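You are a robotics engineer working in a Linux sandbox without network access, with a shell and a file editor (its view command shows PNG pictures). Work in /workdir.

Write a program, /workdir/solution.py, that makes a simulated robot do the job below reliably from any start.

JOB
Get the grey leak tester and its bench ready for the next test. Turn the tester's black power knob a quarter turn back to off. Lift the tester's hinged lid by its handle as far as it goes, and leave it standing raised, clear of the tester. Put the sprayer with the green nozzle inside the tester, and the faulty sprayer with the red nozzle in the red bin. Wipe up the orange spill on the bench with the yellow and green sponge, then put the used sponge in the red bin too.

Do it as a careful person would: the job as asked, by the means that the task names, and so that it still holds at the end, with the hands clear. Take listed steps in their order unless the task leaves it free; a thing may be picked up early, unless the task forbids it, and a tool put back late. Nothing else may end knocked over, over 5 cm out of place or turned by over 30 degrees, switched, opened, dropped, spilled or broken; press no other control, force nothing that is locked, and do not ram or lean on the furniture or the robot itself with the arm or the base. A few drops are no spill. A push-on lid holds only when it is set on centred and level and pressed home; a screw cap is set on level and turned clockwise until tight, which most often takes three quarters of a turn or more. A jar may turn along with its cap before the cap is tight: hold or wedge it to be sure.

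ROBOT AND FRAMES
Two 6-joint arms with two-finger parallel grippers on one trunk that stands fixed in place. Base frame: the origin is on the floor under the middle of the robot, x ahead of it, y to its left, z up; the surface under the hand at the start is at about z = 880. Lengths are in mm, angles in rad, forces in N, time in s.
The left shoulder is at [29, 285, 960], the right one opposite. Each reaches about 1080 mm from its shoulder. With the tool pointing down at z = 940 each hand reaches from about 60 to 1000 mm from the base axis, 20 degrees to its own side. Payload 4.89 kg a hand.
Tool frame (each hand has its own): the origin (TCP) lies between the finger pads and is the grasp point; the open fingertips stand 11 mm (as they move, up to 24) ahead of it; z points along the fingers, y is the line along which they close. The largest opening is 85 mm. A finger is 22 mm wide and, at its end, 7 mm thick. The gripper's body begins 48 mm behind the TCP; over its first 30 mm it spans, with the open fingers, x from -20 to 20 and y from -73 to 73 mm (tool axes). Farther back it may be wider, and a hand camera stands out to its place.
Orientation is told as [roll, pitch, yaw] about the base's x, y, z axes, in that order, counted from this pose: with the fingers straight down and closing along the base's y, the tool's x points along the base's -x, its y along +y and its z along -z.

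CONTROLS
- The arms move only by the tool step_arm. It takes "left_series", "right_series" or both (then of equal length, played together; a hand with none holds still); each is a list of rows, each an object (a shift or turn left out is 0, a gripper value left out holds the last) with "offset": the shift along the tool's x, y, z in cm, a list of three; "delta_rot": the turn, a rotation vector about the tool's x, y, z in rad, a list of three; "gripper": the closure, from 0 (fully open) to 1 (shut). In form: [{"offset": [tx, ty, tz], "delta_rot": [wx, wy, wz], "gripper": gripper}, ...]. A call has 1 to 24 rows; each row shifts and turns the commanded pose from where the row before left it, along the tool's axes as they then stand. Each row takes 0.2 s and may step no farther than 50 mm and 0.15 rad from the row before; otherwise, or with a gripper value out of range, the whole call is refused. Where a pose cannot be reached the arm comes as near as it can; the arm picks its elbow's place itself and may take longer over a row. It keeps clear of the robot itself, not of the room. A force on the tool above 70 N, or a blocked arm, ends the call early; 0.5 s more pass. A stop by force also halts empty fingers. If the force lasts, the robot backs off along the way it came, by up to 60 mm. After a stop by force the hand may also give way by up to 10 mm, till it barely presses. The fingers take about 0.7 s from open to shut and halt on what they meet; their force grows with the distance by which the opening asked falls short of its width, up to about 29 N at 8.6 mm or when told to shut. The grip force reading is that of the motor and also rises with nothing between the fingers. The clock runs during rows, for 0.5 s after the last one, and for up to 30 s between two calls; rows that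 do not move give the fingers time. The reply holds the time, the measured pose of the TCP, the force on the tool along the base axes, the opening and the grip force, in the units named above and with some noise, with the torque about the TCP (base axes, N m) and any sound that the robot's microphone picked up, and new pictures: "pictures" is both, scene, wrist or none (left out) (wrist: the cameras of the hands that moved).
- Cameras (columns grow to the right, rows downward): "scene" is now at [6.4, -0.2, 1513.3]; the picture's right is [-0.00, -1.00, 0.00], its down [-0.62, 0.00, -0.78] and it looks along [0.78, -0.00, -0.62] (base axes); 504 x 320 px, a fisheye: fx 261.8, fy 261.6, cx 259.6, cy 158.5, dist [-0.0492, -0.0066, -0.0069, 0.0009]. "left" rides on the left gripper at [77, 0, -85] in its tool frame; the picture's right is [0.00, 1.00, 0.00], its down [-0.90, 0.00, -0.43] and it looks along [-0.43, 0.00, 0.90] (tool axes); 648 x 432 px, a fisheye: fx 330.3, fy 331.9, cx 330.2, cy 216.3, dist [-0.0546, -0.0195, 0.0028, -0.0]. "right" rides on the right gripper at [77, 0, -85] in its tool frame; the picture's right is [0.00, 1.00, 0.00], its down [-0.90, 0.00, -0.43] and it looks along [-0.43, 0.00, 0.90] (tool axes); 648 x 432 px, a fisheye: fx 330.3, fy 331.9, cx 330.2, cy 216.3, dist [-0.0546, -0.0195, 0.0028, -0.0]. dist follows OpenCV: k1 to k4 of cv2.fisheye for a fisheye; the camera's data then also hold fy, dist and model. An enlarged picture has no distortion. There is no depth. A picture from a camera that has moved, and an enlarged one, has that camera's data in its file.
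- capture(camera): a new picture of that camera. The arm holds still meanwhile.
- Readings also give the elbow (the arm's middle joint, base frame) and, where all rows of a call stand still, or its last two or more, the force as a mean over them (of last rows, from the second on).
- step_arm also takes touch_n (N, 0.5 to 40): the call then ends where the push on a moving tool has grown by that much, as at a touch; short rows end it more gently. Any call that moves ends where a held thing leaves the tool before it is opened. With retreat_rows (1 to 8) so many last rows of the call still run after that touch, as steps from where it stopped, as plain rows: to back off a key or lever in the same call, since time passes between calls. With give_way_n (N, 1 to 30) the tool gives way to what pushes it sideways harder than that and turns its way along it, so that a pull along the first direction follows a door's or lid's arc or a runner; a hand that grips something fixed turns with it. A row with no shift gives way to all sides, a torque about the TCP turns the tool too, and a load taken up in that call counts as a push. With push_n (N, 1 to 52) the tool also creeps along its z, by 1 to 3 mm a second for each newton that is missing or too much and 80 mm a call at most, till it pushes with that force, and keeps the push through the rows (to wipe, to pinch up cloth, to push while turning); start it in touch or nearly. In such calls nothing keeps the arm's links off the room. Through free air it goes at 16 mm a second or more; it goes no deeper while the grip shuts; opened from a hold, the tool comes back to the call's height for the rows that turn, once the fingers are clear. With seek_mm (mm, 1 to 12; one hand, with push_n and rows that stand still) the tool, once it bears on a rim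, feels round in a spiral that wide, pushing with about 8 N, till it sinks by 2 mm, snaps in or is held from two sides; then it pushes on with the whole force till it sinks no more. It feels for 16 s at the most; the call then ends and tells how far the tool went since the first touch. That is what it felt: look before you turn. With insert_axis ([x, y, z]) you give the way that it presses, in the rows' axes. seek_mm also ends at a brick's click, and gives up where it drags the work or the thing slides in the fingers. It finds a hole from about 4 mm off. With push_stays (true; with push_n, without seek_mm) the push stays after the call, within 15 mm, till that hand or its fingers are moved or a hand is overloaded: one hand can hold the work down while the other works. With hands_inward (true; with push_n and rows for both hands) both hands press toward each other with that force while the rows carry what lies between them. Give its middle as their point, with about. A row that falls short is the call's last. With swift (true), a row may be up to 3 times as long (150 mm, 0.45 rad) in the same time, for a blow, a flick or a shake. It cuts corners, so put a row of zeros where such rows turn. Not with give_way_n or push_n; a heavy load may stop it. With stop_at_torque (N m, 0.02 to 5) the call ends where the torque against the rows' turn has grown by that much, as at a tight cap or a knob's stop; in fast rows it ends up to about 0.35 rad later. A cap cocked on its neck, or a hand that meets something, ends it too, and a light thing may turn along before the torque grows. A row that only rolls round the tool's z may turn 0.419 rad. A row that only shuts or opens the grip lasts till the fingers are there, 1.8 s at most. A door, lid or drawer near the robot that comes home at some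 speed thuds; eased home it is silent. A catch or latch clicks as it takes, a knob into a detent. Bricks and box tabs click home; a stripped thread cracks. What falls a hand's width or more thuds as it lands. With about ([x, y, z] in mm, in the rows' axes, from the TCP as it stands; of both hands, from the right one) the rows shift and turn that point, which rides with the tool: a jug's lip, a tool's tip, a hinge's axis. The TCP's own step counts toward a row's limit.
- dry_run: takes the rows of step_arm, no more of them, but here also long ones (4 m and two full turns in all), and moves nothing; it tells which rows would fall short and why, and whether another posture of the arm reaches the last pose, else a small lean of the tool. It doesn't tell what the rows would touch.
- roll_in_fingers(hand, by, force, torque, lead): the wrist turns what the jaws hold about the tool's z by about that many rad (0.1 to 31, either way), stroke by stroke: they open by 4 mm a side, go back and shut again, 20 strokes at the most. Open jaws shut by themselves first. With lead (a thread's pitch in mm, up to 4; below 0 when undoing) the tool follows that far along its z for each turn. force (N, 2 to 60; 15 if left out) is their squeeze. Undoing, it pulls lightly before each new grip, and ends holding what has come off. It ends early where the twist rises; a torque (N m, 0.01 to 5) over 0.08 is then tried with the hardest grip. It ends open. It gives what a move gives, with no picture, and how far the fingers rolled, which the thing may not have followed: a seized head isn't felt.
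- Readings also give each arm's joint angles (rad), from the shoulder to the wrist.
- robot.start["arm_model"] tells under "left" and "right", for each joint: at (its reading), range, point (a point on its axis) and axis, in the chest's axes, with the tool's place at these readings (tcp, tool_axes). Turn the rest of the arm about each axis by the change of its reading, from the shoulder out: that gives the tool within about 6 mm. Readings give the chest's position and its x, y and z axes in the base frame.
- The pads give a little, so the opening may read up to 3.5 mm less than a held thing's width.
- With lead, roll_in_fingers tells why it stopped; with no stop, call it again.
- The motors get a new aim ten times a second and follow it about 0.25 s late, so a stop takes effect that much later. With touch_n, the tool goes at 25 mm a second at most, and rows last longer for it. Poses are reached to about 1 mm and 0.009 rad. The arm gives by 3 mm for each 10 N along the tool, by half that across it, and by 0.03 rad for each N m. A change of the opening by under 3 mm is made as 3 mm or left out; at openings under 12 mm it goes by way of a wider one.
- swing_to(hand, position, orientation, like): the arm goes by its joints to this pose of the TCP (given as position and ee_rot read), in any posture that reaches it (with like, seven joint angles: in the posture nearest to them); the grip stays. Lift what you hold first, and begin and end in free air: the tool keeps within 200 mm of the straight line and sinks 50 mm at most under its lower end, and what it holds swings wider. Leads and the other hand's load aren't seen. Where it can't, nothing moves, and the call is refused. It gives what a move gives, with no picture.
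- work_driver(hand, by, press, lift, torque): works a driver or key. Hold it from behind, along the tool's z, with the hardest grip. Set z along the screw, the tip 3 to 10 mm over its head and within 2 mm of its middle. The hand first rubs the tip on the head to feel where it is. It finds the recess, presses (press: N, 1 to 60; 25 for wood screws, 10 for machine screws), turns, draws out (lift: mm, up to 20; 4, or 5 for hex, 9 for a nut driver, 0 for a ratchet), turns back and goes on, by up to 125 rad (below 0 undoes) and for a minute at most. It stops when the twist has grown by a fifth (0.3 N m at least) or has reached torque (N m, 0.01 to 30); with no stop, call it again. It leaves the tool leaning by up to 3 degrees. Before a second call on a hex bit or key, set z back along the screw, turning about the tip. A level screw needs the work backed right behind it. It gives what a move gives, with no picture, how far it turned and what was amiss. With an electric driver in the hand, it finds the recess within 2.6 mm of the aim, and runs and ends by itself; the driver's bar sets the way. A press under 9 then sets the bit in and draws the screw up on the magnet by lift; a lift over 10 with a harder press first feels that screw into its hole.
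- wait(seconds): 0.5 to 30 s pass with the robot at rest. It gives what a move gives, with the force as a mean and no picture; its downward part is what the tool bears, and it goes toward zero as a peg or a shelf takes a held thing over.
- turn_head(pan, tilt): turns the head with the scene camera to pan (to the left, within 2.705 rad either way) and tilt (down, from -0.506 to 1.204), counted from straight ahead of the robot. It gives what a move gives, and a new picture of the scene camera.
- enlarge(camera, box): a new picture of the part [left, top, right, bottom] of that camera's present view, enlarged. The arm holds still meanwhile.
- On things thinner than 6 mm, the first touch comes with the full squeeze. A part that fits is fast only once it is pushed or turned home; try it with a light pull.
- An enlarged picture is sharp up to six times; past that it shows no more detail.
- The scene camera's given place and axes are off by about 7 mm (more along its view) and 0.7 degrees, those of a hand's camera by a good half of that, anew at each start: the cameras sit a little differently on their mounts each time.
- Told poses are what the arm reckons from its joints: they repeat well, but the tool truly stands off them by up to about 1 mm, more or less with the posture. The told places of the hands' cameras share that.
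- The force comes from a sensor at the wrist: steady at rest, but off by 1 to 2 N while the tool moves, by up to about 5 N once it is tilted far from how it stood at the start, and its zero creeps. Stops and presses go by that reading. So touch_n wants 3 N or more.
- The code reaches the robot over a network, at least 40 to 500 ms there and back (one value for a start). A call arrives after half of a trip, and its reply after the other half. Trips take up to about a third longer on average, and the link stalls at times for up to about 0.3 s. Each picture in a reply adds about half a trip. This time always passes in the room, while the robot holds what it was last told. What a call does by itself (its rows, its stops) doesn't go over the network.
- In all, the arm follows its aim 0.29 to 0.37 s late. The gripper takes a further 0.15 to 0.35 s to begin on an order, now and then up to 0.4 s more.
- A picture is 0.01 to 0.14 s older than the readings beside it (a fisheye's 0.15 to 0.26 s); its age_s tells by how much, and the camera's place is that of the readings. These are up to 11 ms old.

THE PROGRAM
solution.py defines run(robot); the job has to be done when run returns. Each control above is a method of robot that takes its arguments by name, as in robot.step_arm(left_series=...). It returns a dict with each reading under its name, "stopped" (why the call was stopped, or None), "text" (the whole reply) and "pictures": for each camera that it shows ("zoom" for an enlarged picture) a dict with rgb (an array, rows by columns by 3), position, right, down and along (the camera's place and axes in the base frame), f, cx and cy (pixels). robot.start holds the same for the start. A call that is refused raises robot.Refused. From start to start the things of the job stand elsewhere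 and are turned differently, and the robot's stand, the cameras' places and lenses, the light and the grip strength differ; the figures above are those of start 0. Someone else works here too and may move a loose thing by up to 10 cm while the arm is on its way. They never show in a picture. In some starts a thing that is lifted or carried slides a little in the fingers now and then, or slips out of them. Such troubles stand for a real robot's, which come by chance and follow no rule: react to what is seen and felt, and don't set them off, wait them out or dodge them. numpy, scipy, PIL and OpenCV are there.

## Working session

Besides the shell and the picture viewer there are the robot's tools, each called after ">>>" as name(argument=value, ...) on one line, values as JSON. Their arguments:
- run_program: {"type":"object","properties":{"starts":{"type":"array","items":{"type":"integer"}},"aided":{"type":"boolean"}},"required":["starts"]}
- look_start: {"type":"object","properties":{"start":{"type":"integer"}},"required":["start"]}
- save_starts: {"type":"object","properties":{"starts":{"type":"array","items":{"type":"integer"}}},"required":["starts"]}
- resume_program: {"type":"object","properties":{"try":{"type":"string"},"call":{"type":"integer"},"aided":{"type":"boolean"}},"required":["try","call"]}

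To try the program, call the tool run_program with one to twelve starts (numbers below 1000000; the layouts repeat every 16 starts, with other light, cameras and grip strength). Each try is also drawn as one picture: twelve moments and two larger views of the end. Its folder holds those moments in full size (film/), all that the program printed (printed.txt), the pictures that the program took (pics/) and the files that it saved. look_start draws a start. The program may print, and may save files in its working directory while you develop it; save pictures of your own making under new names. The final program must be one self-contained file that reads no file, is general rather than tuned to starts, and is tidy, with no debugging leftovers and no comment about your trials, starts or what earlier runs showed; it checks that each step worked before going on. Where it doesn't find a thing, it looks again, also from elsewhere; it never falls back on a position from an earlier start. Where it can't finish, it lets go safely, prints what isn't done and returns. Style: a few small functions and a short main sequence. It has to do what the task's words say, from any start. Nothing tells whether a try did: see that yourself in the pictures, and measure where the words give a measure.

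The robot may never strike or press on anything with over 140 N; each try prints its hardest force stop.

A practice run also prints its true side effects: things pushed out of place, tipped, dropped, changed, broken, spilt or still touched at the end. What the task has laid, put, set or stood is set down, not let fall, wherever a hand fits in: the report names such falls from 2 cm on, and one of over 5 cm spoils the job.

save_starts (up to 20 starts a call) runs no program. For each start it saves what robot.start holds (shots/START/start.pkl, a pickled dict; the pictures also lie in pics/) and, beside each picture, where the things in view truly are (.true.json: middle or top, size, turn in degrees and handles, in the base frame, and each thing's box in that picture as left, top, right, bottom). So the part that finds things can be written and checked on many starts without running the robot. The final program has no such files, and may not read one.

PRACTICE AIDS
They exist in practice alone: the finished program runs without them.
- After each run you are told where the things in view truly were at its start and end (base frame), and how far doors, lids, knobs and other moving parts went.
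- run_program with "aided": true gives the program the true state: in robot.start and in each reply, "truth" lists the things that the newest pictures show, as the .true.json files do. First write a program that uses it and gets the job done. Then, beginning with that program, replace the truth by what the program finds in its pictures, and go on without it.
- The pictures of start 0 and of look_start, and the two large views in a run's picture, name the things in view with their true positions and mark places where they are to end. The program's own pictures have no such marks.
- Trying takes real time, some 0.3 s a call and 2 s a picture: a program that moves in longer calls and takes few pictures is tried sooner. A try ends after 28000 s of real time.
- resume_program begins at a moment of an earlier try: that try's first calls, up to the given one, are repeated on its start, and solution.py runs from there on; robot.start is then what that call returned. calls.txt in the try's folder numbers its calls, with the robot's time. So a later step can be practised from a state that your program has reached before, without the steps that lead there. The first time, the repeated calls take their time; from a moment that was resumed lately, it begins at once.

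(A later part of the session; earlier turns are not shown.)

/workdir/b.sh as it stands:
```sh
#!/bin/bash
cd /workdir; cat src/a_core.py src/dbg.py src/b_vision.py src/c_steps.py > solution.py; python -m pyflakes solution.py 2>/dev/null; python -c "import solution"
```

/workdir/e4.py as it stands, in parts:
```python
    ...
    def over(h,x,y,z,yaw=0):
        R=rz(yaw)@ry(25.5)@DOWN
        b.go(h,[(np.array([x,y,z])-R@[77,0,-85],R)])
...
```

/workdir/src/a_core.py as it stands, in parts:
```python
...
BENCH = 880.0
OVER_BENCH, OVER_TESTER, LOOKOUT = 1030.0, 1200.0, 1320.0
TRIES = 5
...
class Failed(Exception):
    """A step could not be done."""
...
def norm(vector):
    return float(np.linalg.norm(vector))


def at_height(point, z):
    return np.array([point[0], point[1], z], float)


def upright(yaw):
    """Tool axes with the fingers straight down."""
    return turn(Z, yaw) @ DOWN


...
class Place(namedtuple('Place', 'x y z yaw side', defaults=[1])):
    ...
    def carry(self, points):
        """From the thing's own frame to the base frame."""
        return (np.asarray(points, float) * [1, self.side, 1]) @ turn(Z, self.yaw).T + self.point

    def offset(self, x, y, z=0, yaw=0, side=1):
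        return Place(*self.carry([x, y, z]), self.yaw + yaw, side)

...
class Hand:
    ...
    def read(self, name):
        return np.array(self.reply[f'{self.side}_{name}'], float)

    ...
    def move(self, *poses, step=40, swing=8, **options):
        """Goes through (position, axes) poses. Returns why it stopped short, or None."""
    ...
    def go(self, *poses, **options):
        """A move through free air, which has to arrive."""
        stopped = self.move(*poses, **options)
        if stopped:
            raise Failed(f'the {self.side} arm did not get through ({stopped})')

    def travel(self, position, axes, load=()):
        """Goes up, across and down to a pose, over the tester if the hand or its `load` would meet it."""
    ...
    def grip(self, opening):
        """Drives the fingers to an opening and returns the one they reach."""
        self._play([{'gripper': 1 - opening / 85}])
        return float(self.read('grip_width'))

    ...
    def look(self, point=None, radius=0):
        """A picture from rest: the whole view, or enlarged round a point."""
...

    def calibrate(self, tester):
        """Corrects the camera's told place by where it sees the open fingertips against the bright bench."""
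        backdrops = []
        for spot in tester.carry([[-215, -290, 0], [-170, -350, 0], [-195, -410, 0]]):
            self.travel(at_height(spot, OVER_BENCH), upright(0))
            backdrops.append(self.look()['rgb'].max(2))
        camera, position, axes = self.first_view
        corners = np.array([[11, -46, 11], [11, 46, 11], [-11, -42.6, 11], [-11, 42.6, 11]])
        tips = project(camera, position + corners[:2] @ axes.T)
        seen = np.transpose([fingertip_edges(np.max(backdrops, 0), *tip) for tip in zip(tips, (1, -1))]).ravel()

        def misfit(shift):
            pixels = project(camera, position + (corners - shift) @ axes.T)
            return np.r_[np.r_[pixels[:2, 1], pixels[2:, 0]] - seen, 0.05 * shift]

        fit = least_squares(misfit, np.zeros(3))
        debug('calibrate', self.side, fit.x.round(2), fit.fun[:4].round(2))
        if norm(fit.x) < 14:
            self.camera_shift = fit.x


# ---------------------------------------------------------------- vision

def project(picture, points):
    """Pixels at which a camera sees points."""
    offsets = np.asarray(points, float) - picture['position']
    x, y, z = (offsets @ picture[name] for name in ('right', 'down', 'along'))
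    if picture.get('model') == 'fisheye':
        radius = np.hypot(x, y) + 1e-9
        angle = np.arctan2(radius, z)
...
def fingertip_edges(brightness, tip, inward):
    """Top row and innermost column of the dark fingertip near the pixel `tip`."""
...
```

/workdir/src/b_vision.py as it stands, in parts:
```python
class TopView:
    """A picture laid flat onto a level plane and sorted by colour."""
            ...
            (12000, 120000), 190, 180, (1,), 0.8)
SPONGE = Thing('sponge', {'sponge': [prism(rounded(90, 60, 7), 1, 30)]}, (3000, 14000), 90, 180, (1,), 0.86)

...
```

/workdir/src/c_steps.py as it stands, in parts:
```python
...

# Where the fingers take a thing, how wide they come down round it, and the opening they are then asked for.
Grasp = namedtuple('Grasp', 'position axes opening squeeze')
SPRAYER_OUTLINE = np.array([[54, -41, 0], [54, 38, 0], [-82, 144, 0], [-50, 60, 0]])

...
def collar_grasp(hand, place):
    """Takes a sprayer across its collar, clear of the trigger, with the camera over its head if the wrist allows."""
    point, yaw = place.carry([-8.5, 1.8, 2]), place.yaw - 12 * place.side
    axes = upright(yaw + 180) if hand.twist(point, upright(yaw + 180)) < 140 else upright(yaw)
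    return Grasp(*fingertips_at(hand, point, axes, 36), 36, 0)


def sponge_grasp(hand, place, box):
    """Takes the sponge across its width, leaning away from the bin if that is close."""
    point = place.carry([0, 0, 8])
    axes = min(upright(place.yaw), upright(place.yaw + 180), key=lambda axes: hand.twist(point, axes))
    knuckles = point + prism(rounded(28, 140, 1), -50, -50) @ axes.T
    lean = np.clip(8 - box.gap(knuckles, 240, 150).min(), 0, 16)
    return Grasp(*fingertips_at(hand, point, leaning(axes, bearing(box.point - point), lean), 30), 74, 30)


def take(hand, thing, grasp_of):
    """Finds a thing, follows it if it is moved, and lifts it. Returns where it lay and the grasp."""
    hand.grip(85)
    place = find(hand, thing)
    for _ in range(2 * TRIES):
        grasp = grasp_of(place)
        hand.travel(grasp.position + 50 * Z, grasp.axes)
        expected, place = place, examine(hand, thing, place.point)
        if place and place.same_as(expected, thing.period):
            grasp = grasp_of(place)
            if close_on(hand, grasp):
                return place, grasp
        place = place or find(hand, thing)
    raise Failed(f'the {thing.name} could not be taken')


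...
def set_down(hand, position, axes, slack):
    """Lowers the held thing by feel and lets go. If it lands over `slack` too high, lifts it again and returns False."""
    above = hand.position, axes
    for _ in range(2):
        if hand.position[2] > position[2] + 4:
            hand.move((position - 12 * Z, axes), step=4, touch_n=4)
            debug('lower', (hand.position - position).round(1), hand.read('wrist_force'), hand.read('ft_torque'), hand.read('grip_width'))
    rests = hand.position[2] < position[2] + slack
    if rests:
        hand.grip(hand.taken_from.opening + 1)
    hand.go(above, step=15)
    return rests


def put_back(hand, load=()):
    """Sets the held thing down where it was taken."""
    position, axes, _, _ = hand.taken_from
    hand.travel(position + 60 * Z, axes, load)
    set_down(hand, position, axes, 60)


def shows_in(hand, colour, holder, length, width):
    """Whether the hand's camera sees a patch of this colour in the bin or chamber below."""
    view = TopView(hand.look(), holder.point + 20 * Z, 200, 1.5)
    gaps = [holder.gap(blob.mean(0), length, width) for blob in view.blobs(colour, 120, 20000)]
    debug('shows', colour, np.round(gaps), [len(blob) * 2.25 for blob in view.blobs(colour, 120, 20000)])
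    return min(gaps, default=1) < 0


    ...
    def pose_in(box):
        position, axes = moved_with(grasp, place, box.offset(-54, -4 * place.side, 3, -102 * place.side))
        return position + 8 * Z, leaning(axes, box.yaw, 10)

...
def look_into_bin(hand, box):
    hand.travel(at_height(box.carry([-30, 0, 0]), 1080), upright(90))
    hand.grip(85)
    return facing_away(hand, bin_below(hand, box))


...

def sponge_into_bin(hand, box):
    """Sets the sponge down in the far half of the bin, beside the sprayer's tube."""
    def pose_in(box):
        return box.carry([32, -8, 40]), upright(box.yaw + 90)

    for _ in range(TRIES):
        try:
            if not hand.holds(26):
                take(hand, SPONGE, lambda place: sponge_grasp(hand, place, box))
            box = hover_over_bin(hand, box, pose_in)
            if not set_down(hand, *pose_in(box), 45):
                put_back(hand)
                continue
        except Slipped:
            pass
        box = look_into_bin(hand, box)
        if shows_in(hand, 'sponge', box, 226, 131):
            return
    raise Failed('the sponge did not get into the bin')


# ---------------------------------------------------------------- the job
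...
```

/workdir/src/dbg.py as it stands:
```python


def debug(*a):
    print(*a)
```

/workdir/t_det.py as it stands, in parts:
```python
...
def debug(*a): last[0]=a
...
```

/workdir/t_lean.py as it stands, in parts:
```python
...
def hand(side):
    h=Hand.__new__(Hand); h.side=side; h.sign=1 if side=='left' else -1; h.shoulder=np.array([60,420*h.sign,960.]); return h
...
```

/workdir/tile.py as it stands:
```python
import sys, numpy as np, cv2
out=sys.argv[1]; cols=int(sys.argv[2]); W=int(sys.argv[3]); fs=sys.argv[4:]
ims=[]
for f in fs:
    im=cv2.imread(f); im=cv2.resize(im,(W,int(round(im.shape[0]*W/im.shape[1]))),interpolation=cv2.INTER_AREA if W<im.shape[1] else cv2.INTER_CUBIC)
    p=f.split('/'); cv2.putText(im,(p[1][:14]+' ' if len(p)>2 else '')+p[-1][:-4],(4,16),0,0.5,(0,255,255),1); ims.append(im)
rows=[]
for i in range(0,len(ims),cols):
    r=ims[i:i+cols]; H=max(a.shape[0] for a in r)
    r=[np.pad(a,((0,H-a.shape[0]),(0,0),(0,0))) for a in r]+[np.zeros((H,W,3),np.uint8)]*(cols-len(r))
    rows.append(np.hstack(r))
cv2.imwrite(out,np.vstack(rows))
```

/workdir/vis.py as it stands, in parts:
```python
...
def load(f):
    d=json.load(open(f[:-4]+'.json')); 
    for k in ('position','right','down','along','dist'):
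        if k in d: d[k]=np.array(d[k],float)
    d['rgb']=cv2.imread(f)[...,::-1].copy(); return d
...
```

```bash
cd /workdir && cp -r src src_bak_$(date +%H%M) && python - <<'EOF'
import re
def sub(path, old, new):
    s = open(path).read()
    assert s.count(old) == 1, (path, old, s.count(old))
    open(path, 'w').write(s.replace(old, new))

a, b, c = 'src/a_core.py', 'src/b_vision.py', 'src/c_steps.py'
s = open(a).read()
i, j = s.index('    def calibrate(self, tester):'), s.index('# ---------------------------------------------------------------- vision')
s = s[:i] + '''    def calibrate(self, tester):
        """Corrects the camera's told place by where it sees the open fingertips against the bright bench."""
        backdrops = []
        for x, y in (-215, -290), (-170, -350), (-195, -410), (-150, -250), (-215, -200), (-130, -320):
            self.travel(tester.carry([x, y, OVER_BENCH - BENCH]), upright(0))
            backdrops.append(self.look()['rgb'].max(2))
            shift, misfit = self._shift_from(np.max(backdrops, 0))
            debug('calibrate', self.side, shift.round(2), round(misfit, 2))
            if len(backdrops) >= 3 and misfit < 2.5 and norm(shift) < 30:
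                self.camera_shift = shift
                return
        raise Failed(f'the {self.side} camera does not show its fingertips')

    def _shift_from(self, brightness):
        """The shift of the camera that explains the fingertips' edges best, and the pixels that it leaves over."""
        camera, position, axes = self.first_view
        corners = np.array([[11, -46, 11], [11, 46, 11], [-11, -42.6, 11], [-11, 42.6, 11]])
        tips = project(camera, position + corners[:2] @ axes.T)
        seen = np.transpose([fingertip_edges(brightness, *tip) for tip in zip(tips, (1, -1))]).ravel()

        def misfit(shift):
            pixels = project(camera, position + (corners - shift) @ axes.T)
            return np.r_[np.r_[pixels[:2, 1], pixels[2:, 0]] - seen, 0.05 * shift]

        fit = least_squares(misfit, np.zeros(3))
        return fit.x, np.abs(fit.fun).max()


''' + s[j:]
open(a, 'w').write(s)

sub(b, "(3000, 14000), 90, 180, (1,), 0.86)", "(3000, 14000), 90, 180, (1,), 0.935)")

sub(c, '''# Where the fingers take a thing, how wide they come down round it, and the opening they are then asked for.
Grasp = namedtuple('Grasp', 'position axes opening squeeze')
''', '''# Where the fingers take a thing, how wide they come down round it, the opening they are then asked for,
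# and how far the thing is squashed when its landing is felt.
Grasp = namedtuple('Grasp', 'position axes opening squeeze give')
NUDGES = [(0, 0), (0, 0), (-3, 0), (0, -3), (0, 3), (3, 0), (-3, -3), (-3, 3), (-6, 0), (0, 0)]
''')
sub(c, "point, axes, 36), 36, 0)", "point, axes, 36), 36, 0, 0)")
sub(c, "lean), 30), 74, 30)", "lean), 30), 74, 30, 9)")
sub(c, '''    for _ in range(2 * TRIES):
        grasp = grasp_of(place)
        hand.travel(grasp.position + 50 * Z, grasp.axes)''', '''    for nudge in NUDGES:
        grasp = grasp_of(place)
        hand.travel(grasp.position + 50 * Z, grasp.axes)''')
sub(c, '''            grasp = grasp_of(place)
            if close_on''', '''            grasp = grasp_of(place.offset(*nudge))
            if close_on''')
sub(c, '''    if rests:
        hand.grip(hand.taken_from.opening + 1)
''', '''    if rests:
        hand.go((hand.position + hand.taken_from.give * Z, axes), step=4)
        hand.grip(hand.taken_from.opening + 1)
''')
sub(c, "position, axes, _, _ = hand.taken_from", "position, axes = hand.taken_from[:2]")
sub(c, '''def sponge_into_bin(hand, box):
''', '''def sponge_clings(hand):
    """Whether the sponge has come up with the open fingers, and so fills much of the picture."""
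    blobs = TopView(hand.look(), at_height(hand.position, BENCH + 20), 300, 1.5).blobs('sponge', 1000)
    debug('clings', [len(blob) * 2.25 for blob in blobs])
    return bool(blobs) and len(blobs[0]) * 2.25 > 18000


def sponge_into_bin(hand, box):
''')
sub(c, '''                put_back(hand)
                continue
        except Slipped:
            pass
        box = look_into_bin(hand, box)
        if shows_in(hand, 'sponge',''', '''                put_back(hand)
                continue
            if sponge_clings(hand):
                hand.move(pose_in(box), step=4, touch_n=4)
                hand.grip(hand.taken_from.squeeze)
                continue
        except Slipped:
            pass
        box = look_into_bin(hand, box)
        if shows_in(hand, 'sponge',''')
EOF
./b.sh; grep -h "match sponge" runs/*/printed.txt | awk '{print $3, $4, $5, $6}' | sort | uniq -c | sort -k2 | head -80
```

```text
      1 135.0 [0.67] [492.0, 653.9,
      1 135.0 [0.69] [372.4, 533.0,
      1 135.0 [0.71] [373.3, 518.7,
      1 135.0 [0.76] [823.1, 565.1,
      1 135.0 [0.79] [1014.4, -599.5,
      1 135.0 [0.7] [371.5, 531.5,
      1 135.0 [0.7] [494.5, 569.1,
      1 135.0 [0.86, 0.66] [843.7,
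      1 135.0 [0.86, 0.69] [846.7,
      1 135.0 [0.86] [840.8, 615.0,
      1 135.0 [0.91, 0.91] [882.8,
      1 135.0 [0.92, 0.91] [968.6,
      1 135.0 [0.92] [785.2, -436.5,
      1 135.0 [0.96] [464.1, -362.6,
      1 135.0 [0.96] [507.4, -343.0,
      1 135.0 [0.97] [671.9, -266.0,
      1 135.0 [0.97] [673.4, -267.1,
      1 135.0 [0.97] [717.8, -180.1,
      1 135.0 [0.97] [719.8, -180.2,
      1 135.0 [0.97] [765.3, -441.3,
      1 135.0 [0.98] [464.2, -360.5,
      1 135.0 [0.98] [503.8, -344.2,
      1 135.0 [0.98] [674.8, -265.4,
      1 135.0 [0.98] [703.5, -397.2,
      1 135.0 [0.98] [704.4, -399.0,
      1 135.0 [0.98] [718.2, -178.5,
      1 135.0 [0.98] [718.5, -178.2,
      1 135.0 [0.98] [764.7, -441.3,
      1 135.0 [0.99] [674.0, -265.8,
      3 135.0 [] [] 
      1 650 [0.75, 0.73] [371.2,
      1 650 [0.87, 0.87, 0.86,
      1 650 [0.87] [481.0, 568.2,
      1 650 [0.88, 0.85] [361.3,
      1 650 [0.88] [882.2, -515.0,
      1 650 [0.89, 0.87] [829.0,
      1 650 [0.89, 0.88] [485.5,
      1 650 [0.89, 0.88] [830.6,
      1 650 [0.95, 0.81, 0.78]
      1 650 [0.95, 0.87, 0.87]
      1 650 [0.96, 0.95, 0.95,
      1 650 [0.97, 0.77, 0.74]
      1 650 [0.97, 0.89, 0.75]
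      1 650 [0.99, 0.84, 0.63]
      1 650 [0.99, 0.84] [504.6,
      6 650 [] [] 
```

```bash
cd /workdir && python - <<'EOF'
import json,glob
for s in range(16):
    things={}
    for f in glob.glob(f'shots/{s}/pics/*.true.json'):
        d=json.load(open(f))
        for t in (d if isinstance(d,list) else d.get('things',d)):
            things[t['name']]=t
    if s==0: 
        for k,t in things.items(): print(k,{a:b for a,b in t.items() if a!='name'})
    print(s,[(k[:14],[round(v) for v in (t.get('middle') or t.get('top'))[:2]], t.get('turn')) for k,t in things.items() if 'spong' in k or 'bin' in k or 'spray' in k])
EOF
grep -l "0.92\] \[785.2" runs/*/printed.txt; grep -l "0.91, 0.91\] \[882.8" runs/*/printed.txt;  grep -l "0.92, 0.91\] \[968.6" runs/*/printed.txt
```

```text
tester power switch {'centre': [598.0, 335.0, 944.0], 'handles': [[598.0, 335.0, 951.0]], 'moves': 'turns', 'axis': [0.0, 0.0, -1.0], 'pivot': [598.0, 335.0, 931.0], 'now': 90.0, 'shut_open': [0.0, 90.0], 'box': [371, 245, 390, 270]}
tester lid {'centre': [755.0, 220.0, 1109.0], 'handles': [[665.0, 220.0, 1149.0]], 'moves': 'turns', 'axis': [0.0, 1.0, 0.0], 'pivot': [875.0, 220.0, 1114.0], 'now': -0.0, 'shut_open': [0.0, 100.0], 'box': [233, 322, 416, 397]}
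green tipped sprayer {'centre': [446.0, 61.0, 891.0], 'size': [188.0, 29.0, 140.0], 'yaw': -95.0, 'tilt': 87, 'foot_top_z': [864.0, 918.0], 'box': [205, 147, 294, 211]}
red tipped sprayer {'centre': [389.0, 325.0, 891.0], 'size': [188.0, 29.0, 140.0], 'yaw': -90.0, 'tilt': 87, 'foot_top_z': [864.0, 918.0], 'box': [330, 115, 428, 188]}
red reject bin {'top': [835.0, -150.0, 883.0], 'size': [131.0, 226.0], 'yaw': -90.0}
sponge {'centre': [706.0, -399.0, 896.0], 'corners': [[758.0, -414.0, 883.0], [700.0, -345.0, 897.0], [654.0, -384.0, 883.0], [712.0, -453.0, 883.0]], 'top_z': 912.0, 'box': [95, 253, 127, 292]}
runs/019_start44/printed.txt
runs/019_start43/printed.txt
runs/019_start43/printed.txtTraceback (most recent call last):
  File "<stdin>", line 10, in <module>
TypeError: 'NoneType' object is not subscriptable
```

```bash
cd /workdir && python - <<'EOF'
import json,glob
for s in range(16):
    things={}
    for f in glob.glob(f'shots/{s}/pics/*.true.json'):
        d=json.load(open(f))
        for t in (d if isinstance(d,list) else d.get('things',d)):
            things[t['name']]=t
    print(s,[(k[:12],[round(v) for v in (t.get('centre') or t.get('top'))[:2]]) for k,t in things.items() if 'spong' in k or 'bin' in k or 'spray' in k or 'switch' in k])
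EOF
grep -B3 -A6 "0.92\] \[785.2" runs/019_start44/printed.txt; ls runs/019_start44/pics | tr '\n' ' '
```

```text
0 [('tester power', [598, 335]), ('green tipped', [446, 61]), ('red tipped s', [389, 325]), ('red reject b', [835, -150]), ('sponge', [706, -399])]
1 [('tester power', [648, 385]), ('green tipped', [496, 111]), ('red tipped s', [439, 375]), ('red reject b', [885, -100]), ('sponge', [465, -360])]
2 [('tester power', [498, 385]), ('green tipped', [346, 111]), ('red tipped s', [289, 375]), ('red reject b', [735, -100]), ('sponge', [504, -344])]
3 [('tester power', [698, 335]), ('green tipped', [546, 61]), ('red tipped s', [489, 325]), ('red reject b', [935, -150]), ('sponge', [720, -178])]
4 [('tester power', [648, 335]), ('green tipped', [496, 61]), ('red tipped s', [439, 325]), ('red reject b', [885, -150]), ('sponge', [611, -496])]
5 [('tester power', [598, 385]), ('green tipped', [446, 111]), ('red tipped s', [389, 375]), ('red reject b', [835, -100]), ('sponge', [654, -51])]
6 [('tester power', [598, 335]), ('green tipped', [446, 61]), ('red tipped s', [389, 325]), ('red reject b', [835, -150]), ('sponge', [505, -357])]
7 [('tester power', [648, 335]), ('green tipped', [496, 61]), ('red tipped s', [439, 325]), ('red reject b', [885, -150]), ('sponge', [592, -443])]
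8 [('tester power', [698, 335]), ('green tipped', [546, 61]), ('red tipped s', [489, 325]), ('red reject b', [935, -150]), ('sponge', [532, -420])]
9 [('tester power', [698, 335]), ('green tipped', [546, 61]), ('red tipped s', [489, 325]), ('red reject b', [935, -150]), ('sponge', [675, -314])]
10 [('tester power', [598, 335]), ('green tipped', [446, 61]), ('red tipped s', [389, 325]), ('red reject b', [835, -150]), ('sponge', [555, -348])]
11 [('tester power', [698, 385]), ('green tipped', [546, 111]), ('red tipped s', [489, 375]), ('red reject b', [935, -100]), ('sponge', [676, -265])]
12 [('tester power', [648, 285]), ('green tipped', [496, 11]), ('red tipped s', [439, 275]), ('red reject b', [885, -200]), ('sponge', [765, -441])]
13 [('tester power', [598, 385]), ('green tipped', [446, 111]), ('red tipped s', [389, 375]), ('red reject b', [835, -100]), ('sponge', [686, -322])]
14 [('tester power', [598, 285]), ('green tipped', [446, 11]), ('red tipped s', [389, 275]), ('red reject b', [835, -200]), ('sponge', [642, -489])]
15 [('tester power', [648, 335]), ('green tipped', [496, 61]), ('red tipped s', [439, 325]), ('red reject b', [885, -150]), ('sponge', [675, -207])]
spill [(5877, array([ 531., -271.,  880.]))]
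match sponge 650 [0.87, 0.87, 0.86, 0.83] [821.1, -664.7, 880.0, -88.0, 1.0]
match sponge 135.0 [] []
match sponge 135.0 [0.92] [785.2, -436.5, 880.0, -51.1, 1.0]
match sponge 135.0 [0.97] [765.3, -441.3, 880.0, 27.8, 1.0]
match sponge 135.0 [0.98] [764.7, -441.3, 880.0, 28.9, 1.0]
down [0. 0. 0.] None
grip 32.9 11.8 253.2
press [ 530.9 -175.9  919.3] [-0.4  0.3  3.3]
wiped [ 548.30338733 -176.30191458  919.3       ] [ 0.5 -1.9  3.8]
000_left.json 000_left.png 000_right.json 000_right.png 000_scene.json 000_scene.png 002_left.json 002_left.png 004_right.json 004_right.png 009_left.json 009_left.png 011_zoom.json 011_zoom.png 015_left.json 015_left.png 019_left.json 019_left.png 023_left.json 023_left.png 027_zoom.json 027_zoom.png 043_zoom.json 043_zoom.png 070_left.json 070_left.png 072_zoom.json 072_zoom.png 076_zoom.json 076_zoom.png 090_left.json 090_left.png 095_right.json 095_right.png 099_right.json 099_right.png 102_right.json 102_right.png 105_right.json 105_right.png 108_zoom.json 108_zoom.png 112_right.json 112_right.png 114_zoom.json 114_zoom.png 119_zoom.json 119_zoom.png 130_right.json 130_right.png 139_right.json 139_right.png 141_right.json 141_right.png 145_right.json 145_right.png 148_zoom.json 148_zoom.png 152_right.json 152_right.png 155_zoom.json 155_zoom.png 157_zoom.json 157_zoom.png 160_zoom.json 160_zoom.png 164_zoom.json 164_zoom.png 182_zoom.json 182_zoom.png 185_right.json 185_right.png 195_right.json 195_right.png 197_right.json 197_right.png 
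```

```bash
cd /workdir && R=runs/019_start44/pics; python tile.py v/t.png 3 480 $R/152_right.png $R/155_zoom.png $R/157_zoom.png $R/160_zoom.png $R/164_zoom.png $R/145_right.png
```

```text
(no output)
```

View /workdir/v/t.png

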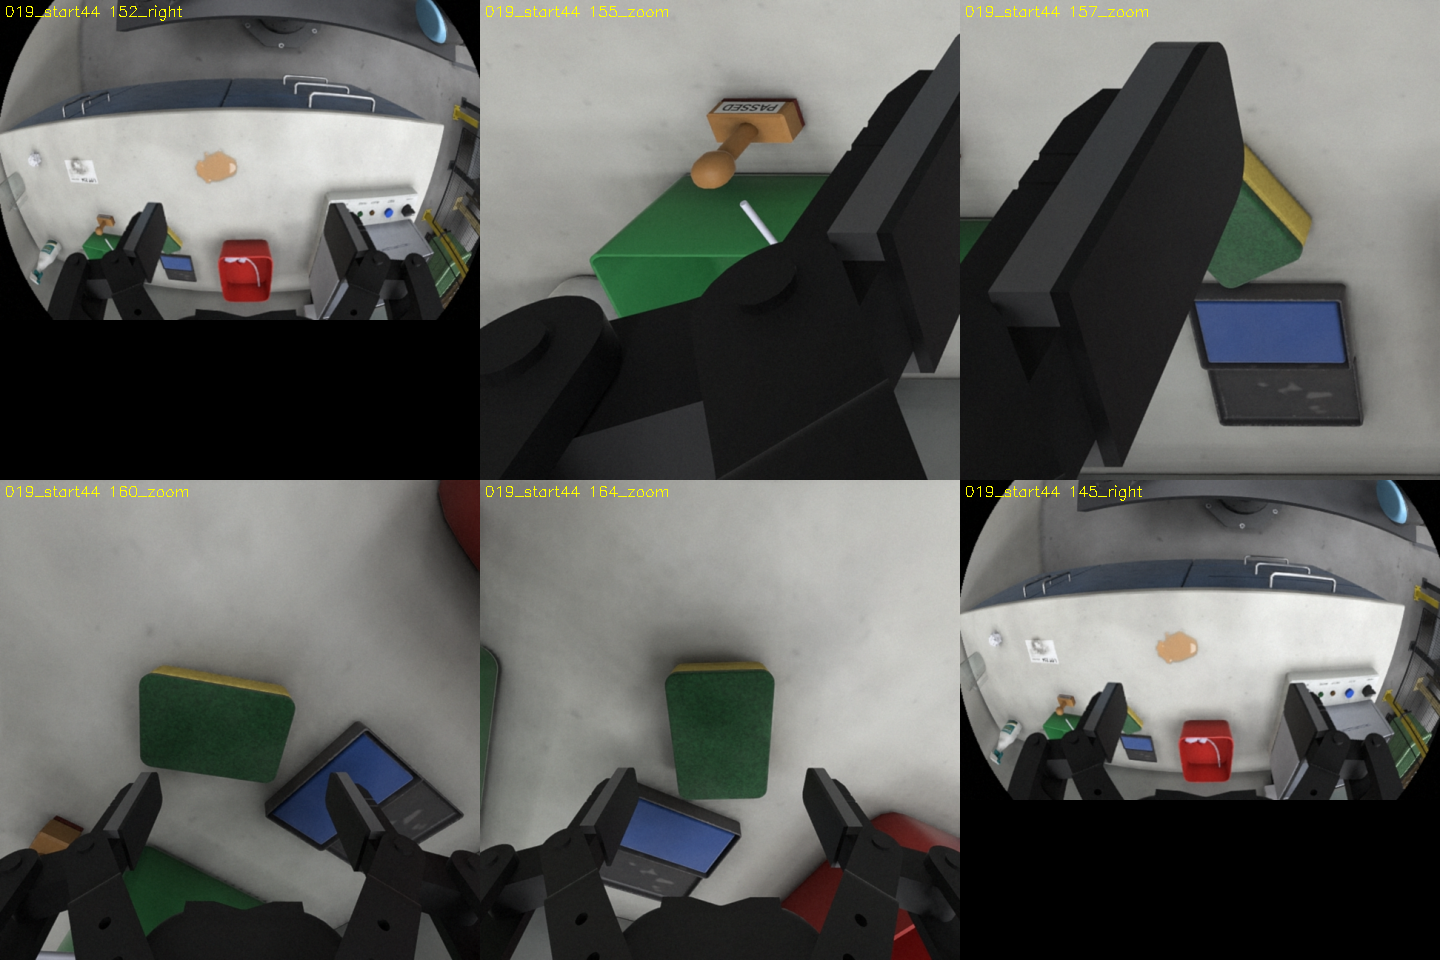

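>>> run_program(starts=[52,53,54,55,56,57,58,61,62,63,51,59])

```text
start 52: the program ran to its end; ended at 340 s after 164 calls; force stops 0; side effects: none; picture: runs/028_start52/film.png
truly, at the start (base frame, mm): tester power switch middle [648.0, 335.0, 944.0], turned to 90.0 degrees (shut 0.0, open 90.0); tester lid middle [805.0, 220.0, 1109.0], turned to -0.0 degrees (shut 0.0, open 100.0); green tipped sprayer middle [496.0, 61.0, 891.0], turned -95.0 degrees; red tipped sprayer middle [439.0, 325.0, 891.0], turned -90.0 degrees; red reject bin top [885.0, -150.0, 883.0], turned -90.0 degrees; sponge middle [611.0, -496.0, 896.0]
truly, at the end (base frame, mm): tester power switch middle [648.0, 335.0, 944.0], turned to 0.0 degrees (shut 0.0, open 90.0); tester lid middle [941.0, 220.0, 1233.0], turned to 100.0 degrees (shut 0.0, open 100.0); green tipped sprayer middle [834.0, 228.0, 943.0], turned -125.0 degrees; tester chamber top [808.0, 220.0, 932.0], turned -90.0 degrees; red tipped sprayer middle [884.0, -146.0, 895.0], turned 174.0 degrees; red reject bin top [883.0, -150.0, 883.0], turned -90.0 degrees; sponge middle [920.0, -157.0, 900.0]
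truly, parts that move: tester power switch turns from 0 (shut) to 90 (open) degrees: 90 at the start, -0 to 90 on the way, 0 at the end; tester lid turns from 0 (shut) to 100 (open) degrees: -0 at the start, -0 to 100 on the way, 100 at the end; sprayer trigger turns from 0 (shut) to 20 (open) degrees: -0 at the start, -0 to -0 on the way, -0 at the end; sprayer trigger turns from 0 (shut) to 20 (open) degrees: -0 at the start, -0 to -0 on the way, -0 at the end; test button slides from 0 (shut) to 4 (open) mm: -0 at the start, -0 to -0 on the way, -0 at the end; top drawer slides from 0 (shut) to 420 (open) mm: 0 at the start, 0 to 0 on the way, 0 at the end; sprayer trigger turns from 0 (shut) to 20 (open) degrees: -0 at the start, -0 to -0 on the way, -0 at the end; middle drawer slides from 0 (shut) to 420 (open) mm: 0 at the start, 0 to 0 on the way, 0 at the end
tester 210.0 [0.91] [647.9, 268.2, 880.0, 0.0, 1.0]
calibrate left [ 3.45 -7.12 -5.96] 0.85
calibrate left [ 3.45 -7.12 -5.96] 0.85
calibrate left [ 3.45 -7.12 -5.96] 0.85
match tester 210.0 [0.89] [649.1, 261.4, 880.0, 0.0, 1.0]
knob ['head pan, tilt: [0.169, 0.791]', 'stopped in row 5 (left hand): the torque grew by the amount asked; the commanded pose is now the measured one'] [0.3 0.2 0.9]
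match power knob 75.0 [0.88] [648.1, 334.8, 880.0, 89.1, 1.0]
lid 66 [-7.8  0.3 -1.3] 12.0
push [-4.  -2.6  0.4] None
stop 3.4002015303130624 [-1.3 -1.8  0.9] stopped in row 7 (left hand): the force on the tool changed by as much as was asked; the commanded pose now lies on the row's line, as far along as the tool got
match sprayer with the green nozzle 650 [0.91, 0.53, 0.4, 0.37] [510.6, 2.7, 880.0, -3.5, 1.0]
match sprayer with the green nozzle 112.5 [0.93] [511.0, 4.6, 880.0, -3.5, 1.0]
match sprayer with the green nozzle 112.5 [0.92] [508.8, 3.8, 880.0, -2.2, 1.0]
down [0. 0. 0.] None
grip 30.4 26.3 129.3
lower [0.3 0.  0.7] [-0.3  0.   1.3] [ 0.01 -0.03  0.  ] 30.4
shows green [-65.] [742.5]
calibrate right [-3.41 -1.78  3.62] 0.54
calibrate right [-3.41 -1.78  3.62] 0.54
calibrate right [-3.41 -1.78  3.62] 0.54
match red bin 650 [0.99] [885.0, -154.6, 880.0, 0.0, 1.0]
match red bin 285.0 [0.99] [885.5, -153.1, 880.0, 0.0, 1.0]
match sprayer with the red nozzle 650 [0.73] [457.8, 264.9, 880.0, -0.4, 1.0]
match sprayer with the red nozzle 112.5 [0.86] [458.1, 267.7, 880.0, 0.0, 1.0]
match sprayer with the red nozzle 112.5 [0.94, 0.68] [455.1, 271.4, 880.0, -0.9, 1.0]
down [0. 0. 0.] None
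grip 30.4 26.8 197.6
bin below 0.95 [ 883.8 -151.4  880.     0.     1. ]
lower [-0.5 -0.8 -0.7] [ 1.1 -1.2 -0.9] [0.16 0.15 0.05] 30.4
bin below 0.97 [ 885.5 -151.4  880.    -0.     1. ]
shows pale [-32.] [2596.5]
spill [(5899, array([ 531., -222.,  880.]))]
match sponge 650 [0.97, 0.91, 0.86, 0.75, 0.74] [605.0, -497.5, 880.0, -36.7, 1.0]
match sponge 135.0 [0.98] [608.0, -499.0, 880.0, -34.5, 1.0]
match sponge 135.0 [0.98] [610.7, -494.8, 880.0, -33.3, 1.0]
down [0. 0. 0.] None
grip 32.4 12.2 264.5
press [ 531.2 -127.7  919. ] [ 0.  -0.5  3. ]
wiped [ 548.31278749 -127.83532659  919.        ] [ 0.3 -2.1  3.2]
spill []
bin below 0.95 [ 885.5 -151.4  880.    -0.     1. ]
lower [0.4 0.4 5.8] [0.7 0.  1.5] [0.06 0.11 0.  ] 32.4
lower [0.5 0.3 3.5] [0.8 0.4 3. ] [ 0.03  0.11 -0.01] 32.8
clings [6516.0]
bin below 0.97 [ 883.8 -151.4  880.    -0.     1. ]
shows sponge [-62.] [6520.5]

start 53: the program ran to its end; ended at 392 s after 196 calls; force stops 0; side effects: none; picture: runs/028_start53/film.png
truly, at the start (base frame, mm): tester power switch middle [598.0, 385.0, 944.0], turned to 90.0 degrees (shut 0.0, open 90.0); tester lid middle [755.0, 270.0, 1109.0], turned to -0.0 degrees (shut 0.0, open 100.0); green tipped sprayer middle [446.0, 111.0, 891.0], turned -95.0 degrees; red tipped sprayer middle [389.0, 375.0, 891.0], turned -90.0 degrees; red reject bin top [835.0, -100.0, 883.0], turned -90.0 degrees; sponge middle [654.0, -51.0, 896.0]
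truly, at the end (base frame, mm): tester power switch middle [598.0, 385.0, 944.0], turned to 0.0 degrees (shut 0.0, open 90.0); tester lid middle [891.0, 270.0, 1233.0], turned to 100.0 degrees (shut 0.0, open 100.0); green tipped sprayer middle [782.0, 274.0, 943.0], turned -122.0 degrees; tester chamber top [758.0, 270.0, 932.0], turned -90.0 degrees; red tipped sprayer middle [834.0, -97.0, 895.0], turned 174.0 degrees; red reject bin top [832.0, -100.0, 883.0], turned -90.0 degrees; sponge middle [865.0, -109.0, 900.0]
truly, parts that move: tester power switch turns from 0 (shut) to 90 (open) degrees: 90 at the start, -0 to 90 on the way, 0 at the end; tester lid turns from 0 (shut) to 100 (open) degrees: -0 at the start, -0 to 100 on the way, 100 at the end; sprayer trigger turns from 0 (shut) to 20 (open) degrees: -0 at the start, -0 to -0 on the way, -0 at the end; sprayer trigger turns from 0 (shut) to 20 (open) degrees: -0 at the start, -0 to -0 on the way, -0 at the end; test button slides from 0 (shut) to 4 (open) mm: -0 at the start, -0 to -0 on the way, -0 at the end; top drawer slides from 0 (shut) to 420 (open) mm: 0 at the start, 0 to 0 on the way, 0 at the end; sprayer trigger turns from 0 (shut) to 20 (open) degrees: -0 at the start, -0 to -0 on the way, -0 at the end; middle drawer slides from 0 (shut) to 420 (open) mm: 0 at the start, 0 to 0 on the way, 0 at the end
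tool changed by as much as was asked; the commanded pose now lies on the row's line, as far along as the tool got
match sprayer with the green nozzle 650 [0.83, 0.56, 0.4, 0.2] [454.6, 52.2, 880.0, -4.0, 1.0]
match sprayer with the green nozzle 112.5 [0.94] [455.3, 53.6, 880.0, -4.0, 1.0]
match sprayer with the green nozzle 112.5 [0.92] [456.1, 54.3, 880.0, -3.3, 1.0]
down [0. 0. 0.] None
grip 30.4 26.2 128.7
lower [ 0.8 -1.8  0.4] [ 0.8 -0.3  1.3] [0.   0.03 0.01] 30.4
shows green [-66.] [634.5]
calibrate right [1.83 1.94 0.99] 0.22
calibrate right [1.83 1.94 0.99] 0.22
calibrate right [1.83 1.94 0.99] 0.22
match red bin 650 [0.99] [827.2, -105.0, 880.0, 0.0, 1.0]
match red bin 285.0 [0.99] [827.2, -103.7, 880.0, 0.0, 1.0]
match sprayer with the red nozzle 650 [] []
match sprayer with the red nozzle 650 [0.84, 0.68] [401.9, 316.6, 880.0, -0.4, 1.0]
match sprayer with the red nozzle 112.5 [0.91, 0.71] [402.7, 317.8, 880.0, 0.7, 1.0]
match sprayer with the red nozzle 112.5 [0.94, 0.67] [404.7, 319.1, 880.0, -0.4, 1.0]
down [0. 0. 0.] None
grip 30.4 26.8 200.7
bin below 0.96 [ 832.3 -103.7  880.     0.     1. ]
lower [-1.5 -0.4  2.6] [-0.6 -0.1 -0.4] [ 0.02 -0.1   0.  ] 30.4
bin below 0.98 [ 832.3 -102.8  880.    -0.     1. ]
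shows pale [-34.] [2634.75]
spill [(5839, array([ 478., -173.,  880.]))]
match sponge 650 [0.97, 0.95, 0.92, 0.86] [643.6, -56.2, 880.0, 87.3, 1.0]
match sponge 135.0 [0.97] [648.0, -53.8, 880.0, 86.7, 1.0]
match sponge 135.0 [0.99] [653.1, -54.5, 880.0, 86.7, 1.0]
down [0. 0. 0.] None
grip 31.6 6.7 264.0
SLIPPED right [647.7 -53.  966.4] 266.2
match sponge 650 [0.97, 0.94, 0.92, 0.87] [649.8, -59.2, 880.0, 81.6, 1.0]
match sponge 135.0 [0.98] [653.8, -57.2, 880.0, 80.0, 1.0]
match sponge 135.0 [0.99] [659.4, -57.7, 880.0, 80.5, 1.0]
down [0. 0. 0.] None
grip 31.6 6.9 290.2
SLIPPED right [ 497.1  -75.5 1029. ] 296.4
match sponge 650 [0.98, 0.94, 0.93, 0.88] [576.6, -132.9, 880.0, 24.9, 1.0]
match sponge 135.0 [0.97] [578.6, -131.4, 880.0, 25.6, 1.0]
match sponge 135.0 [0.98] [580.9, -130.5, 880.0, 22.7, 1.0]
down [0. 0. 0.] None
grip 32.8 11.3 319.4
press [478.6 -76.9 919.6] [-1.   0.2  4.1]
wiped [494.81535807 -77.64020708 919.6       ] [-0.6 -1.2  3.3]
spill []
bin below 0.97 [ 833.1 -102.8  880.     0.     1. ]
lower [0.4 0.2 6.2] [-1.5  0.5  2. ] [-0.08 -0.2   0.  ] 32.4
lower [-0.   0.2  3.6] [-0.1  0.5  2.8] [-0.09 -0.05 -0.01] 32.4
clings [6369.75]
bin below 0.96 [ 832.3 -102.8  880.    -0.     1. ]
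shows sponge [-61.] [6167.25]

start 54: the program ran to its end; ended at 317 s after 163 calls; force stops 0; side effects: none; picture: runs/028_start54/film.png
truly, at the start (base frame, mm): tester power switch middle [598.0, 335.0, 944.0], turned to 90.0 degrees (shut 0.0, open 90.0); tester lid middle [755.0, 220.0, 1109.0], turned to -0.0 degrees (shut 0.0, open 100.0); green tipped sprayer middle [446.0, 61.0, 891.0], turned -95.0 degrees; red tipped sprayer middle [389.0, 325.0, 891.0], turned -90.0 degrees; red reject bin top [835.0, -150.0, 883.0], turned -90.0 degrees; sponge middle [505.0, -357.0, 896.0]
truly, at the end (base frame, mm): tester power switch middle [598.0, 335.0, 944.0], turned to 0.0 degrees (shut 0.0, open 90.0); tester lid middle [891.0, 220.0, 1233.0], turned to 100.0 degrees (shut 0.0, open 100.0); green tipped sprayer middle [785.0, 226.0, 943.0], turned -124.0 degrees; tester chamber top [758.0, 220.0, 932.0], turned -90.0 degrees; red tipped sprayer middle [836.0, -147.0, 895.0], turned 173.0 degrees; red reject bin top [834.0, -150.0, 883.0], turned -90.0 degrees; sponge middle [866.0, -161.0, 900.0]
truly, parts that move: tester power switch turns from 0 (shut) to 90 (open) degrees: 90 at the start, -0 to 90 on the way, 0 at the end; tester lid turns from 0 (shut) to 100 (open) degrees: -0 at the start, -0 to 100 on the way, 100 at the end; sprayer trigger turns from 0 (shut) to 20 (open) degrees: -0 at the start, -0 to -0 on the way, -0 at the end; sprayer trigger turns from 0 (shut) to 20 (open) degrees: -0 at the start, -0 to -0 on the way, -0 at the end; sprayer trigger turns from 0 (shut) to 20 (open) degrees: -0 at the start, -0 to -0 on the way, -0 at the end; test button slides from 0 (shut) to 4 (open) mm: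 -0 at the start, -0 to -0 on the way, -0 at the end; top drawer slides from 0 (shut) to 420 (open) mm: 0 at the start, 0 to 0 on the way, 0 at the end; middle drawer slides from 0 (shut) to 420 (open) mm: 0 at the start, 0 to 0 on the way, 0 at the end
 1.0]
match tester 210.0 [0.93] [595.7, 262.8, 880.0, 0.0, 1.0]
calibrate left [-2.39 -1.33  1.  ] 0.62
calibrate left [-2.39 -1.33  1.  ] 0.62
calibrate left [-2.39 -1.33  1.  ] 0.62
match tester 210.0 [0.87] [598.9, 260.4, 880.0, 0.0, 1.0]
knob ['head pan, tilt: [-0.106, 0.559]', 'stopped in row 5 (left hand): the torque grew by the amount asked; the commanded pose is now the measured one'] [-0.3  0.1  0.2]
match power knob 75.0 [0.88] [596.9, 333.0, 880.0, -90.0, 1.0]
lid 68 [-7.7  1.2 -1.5] 12.1
push [-3.4 -2.6 -2.2] None
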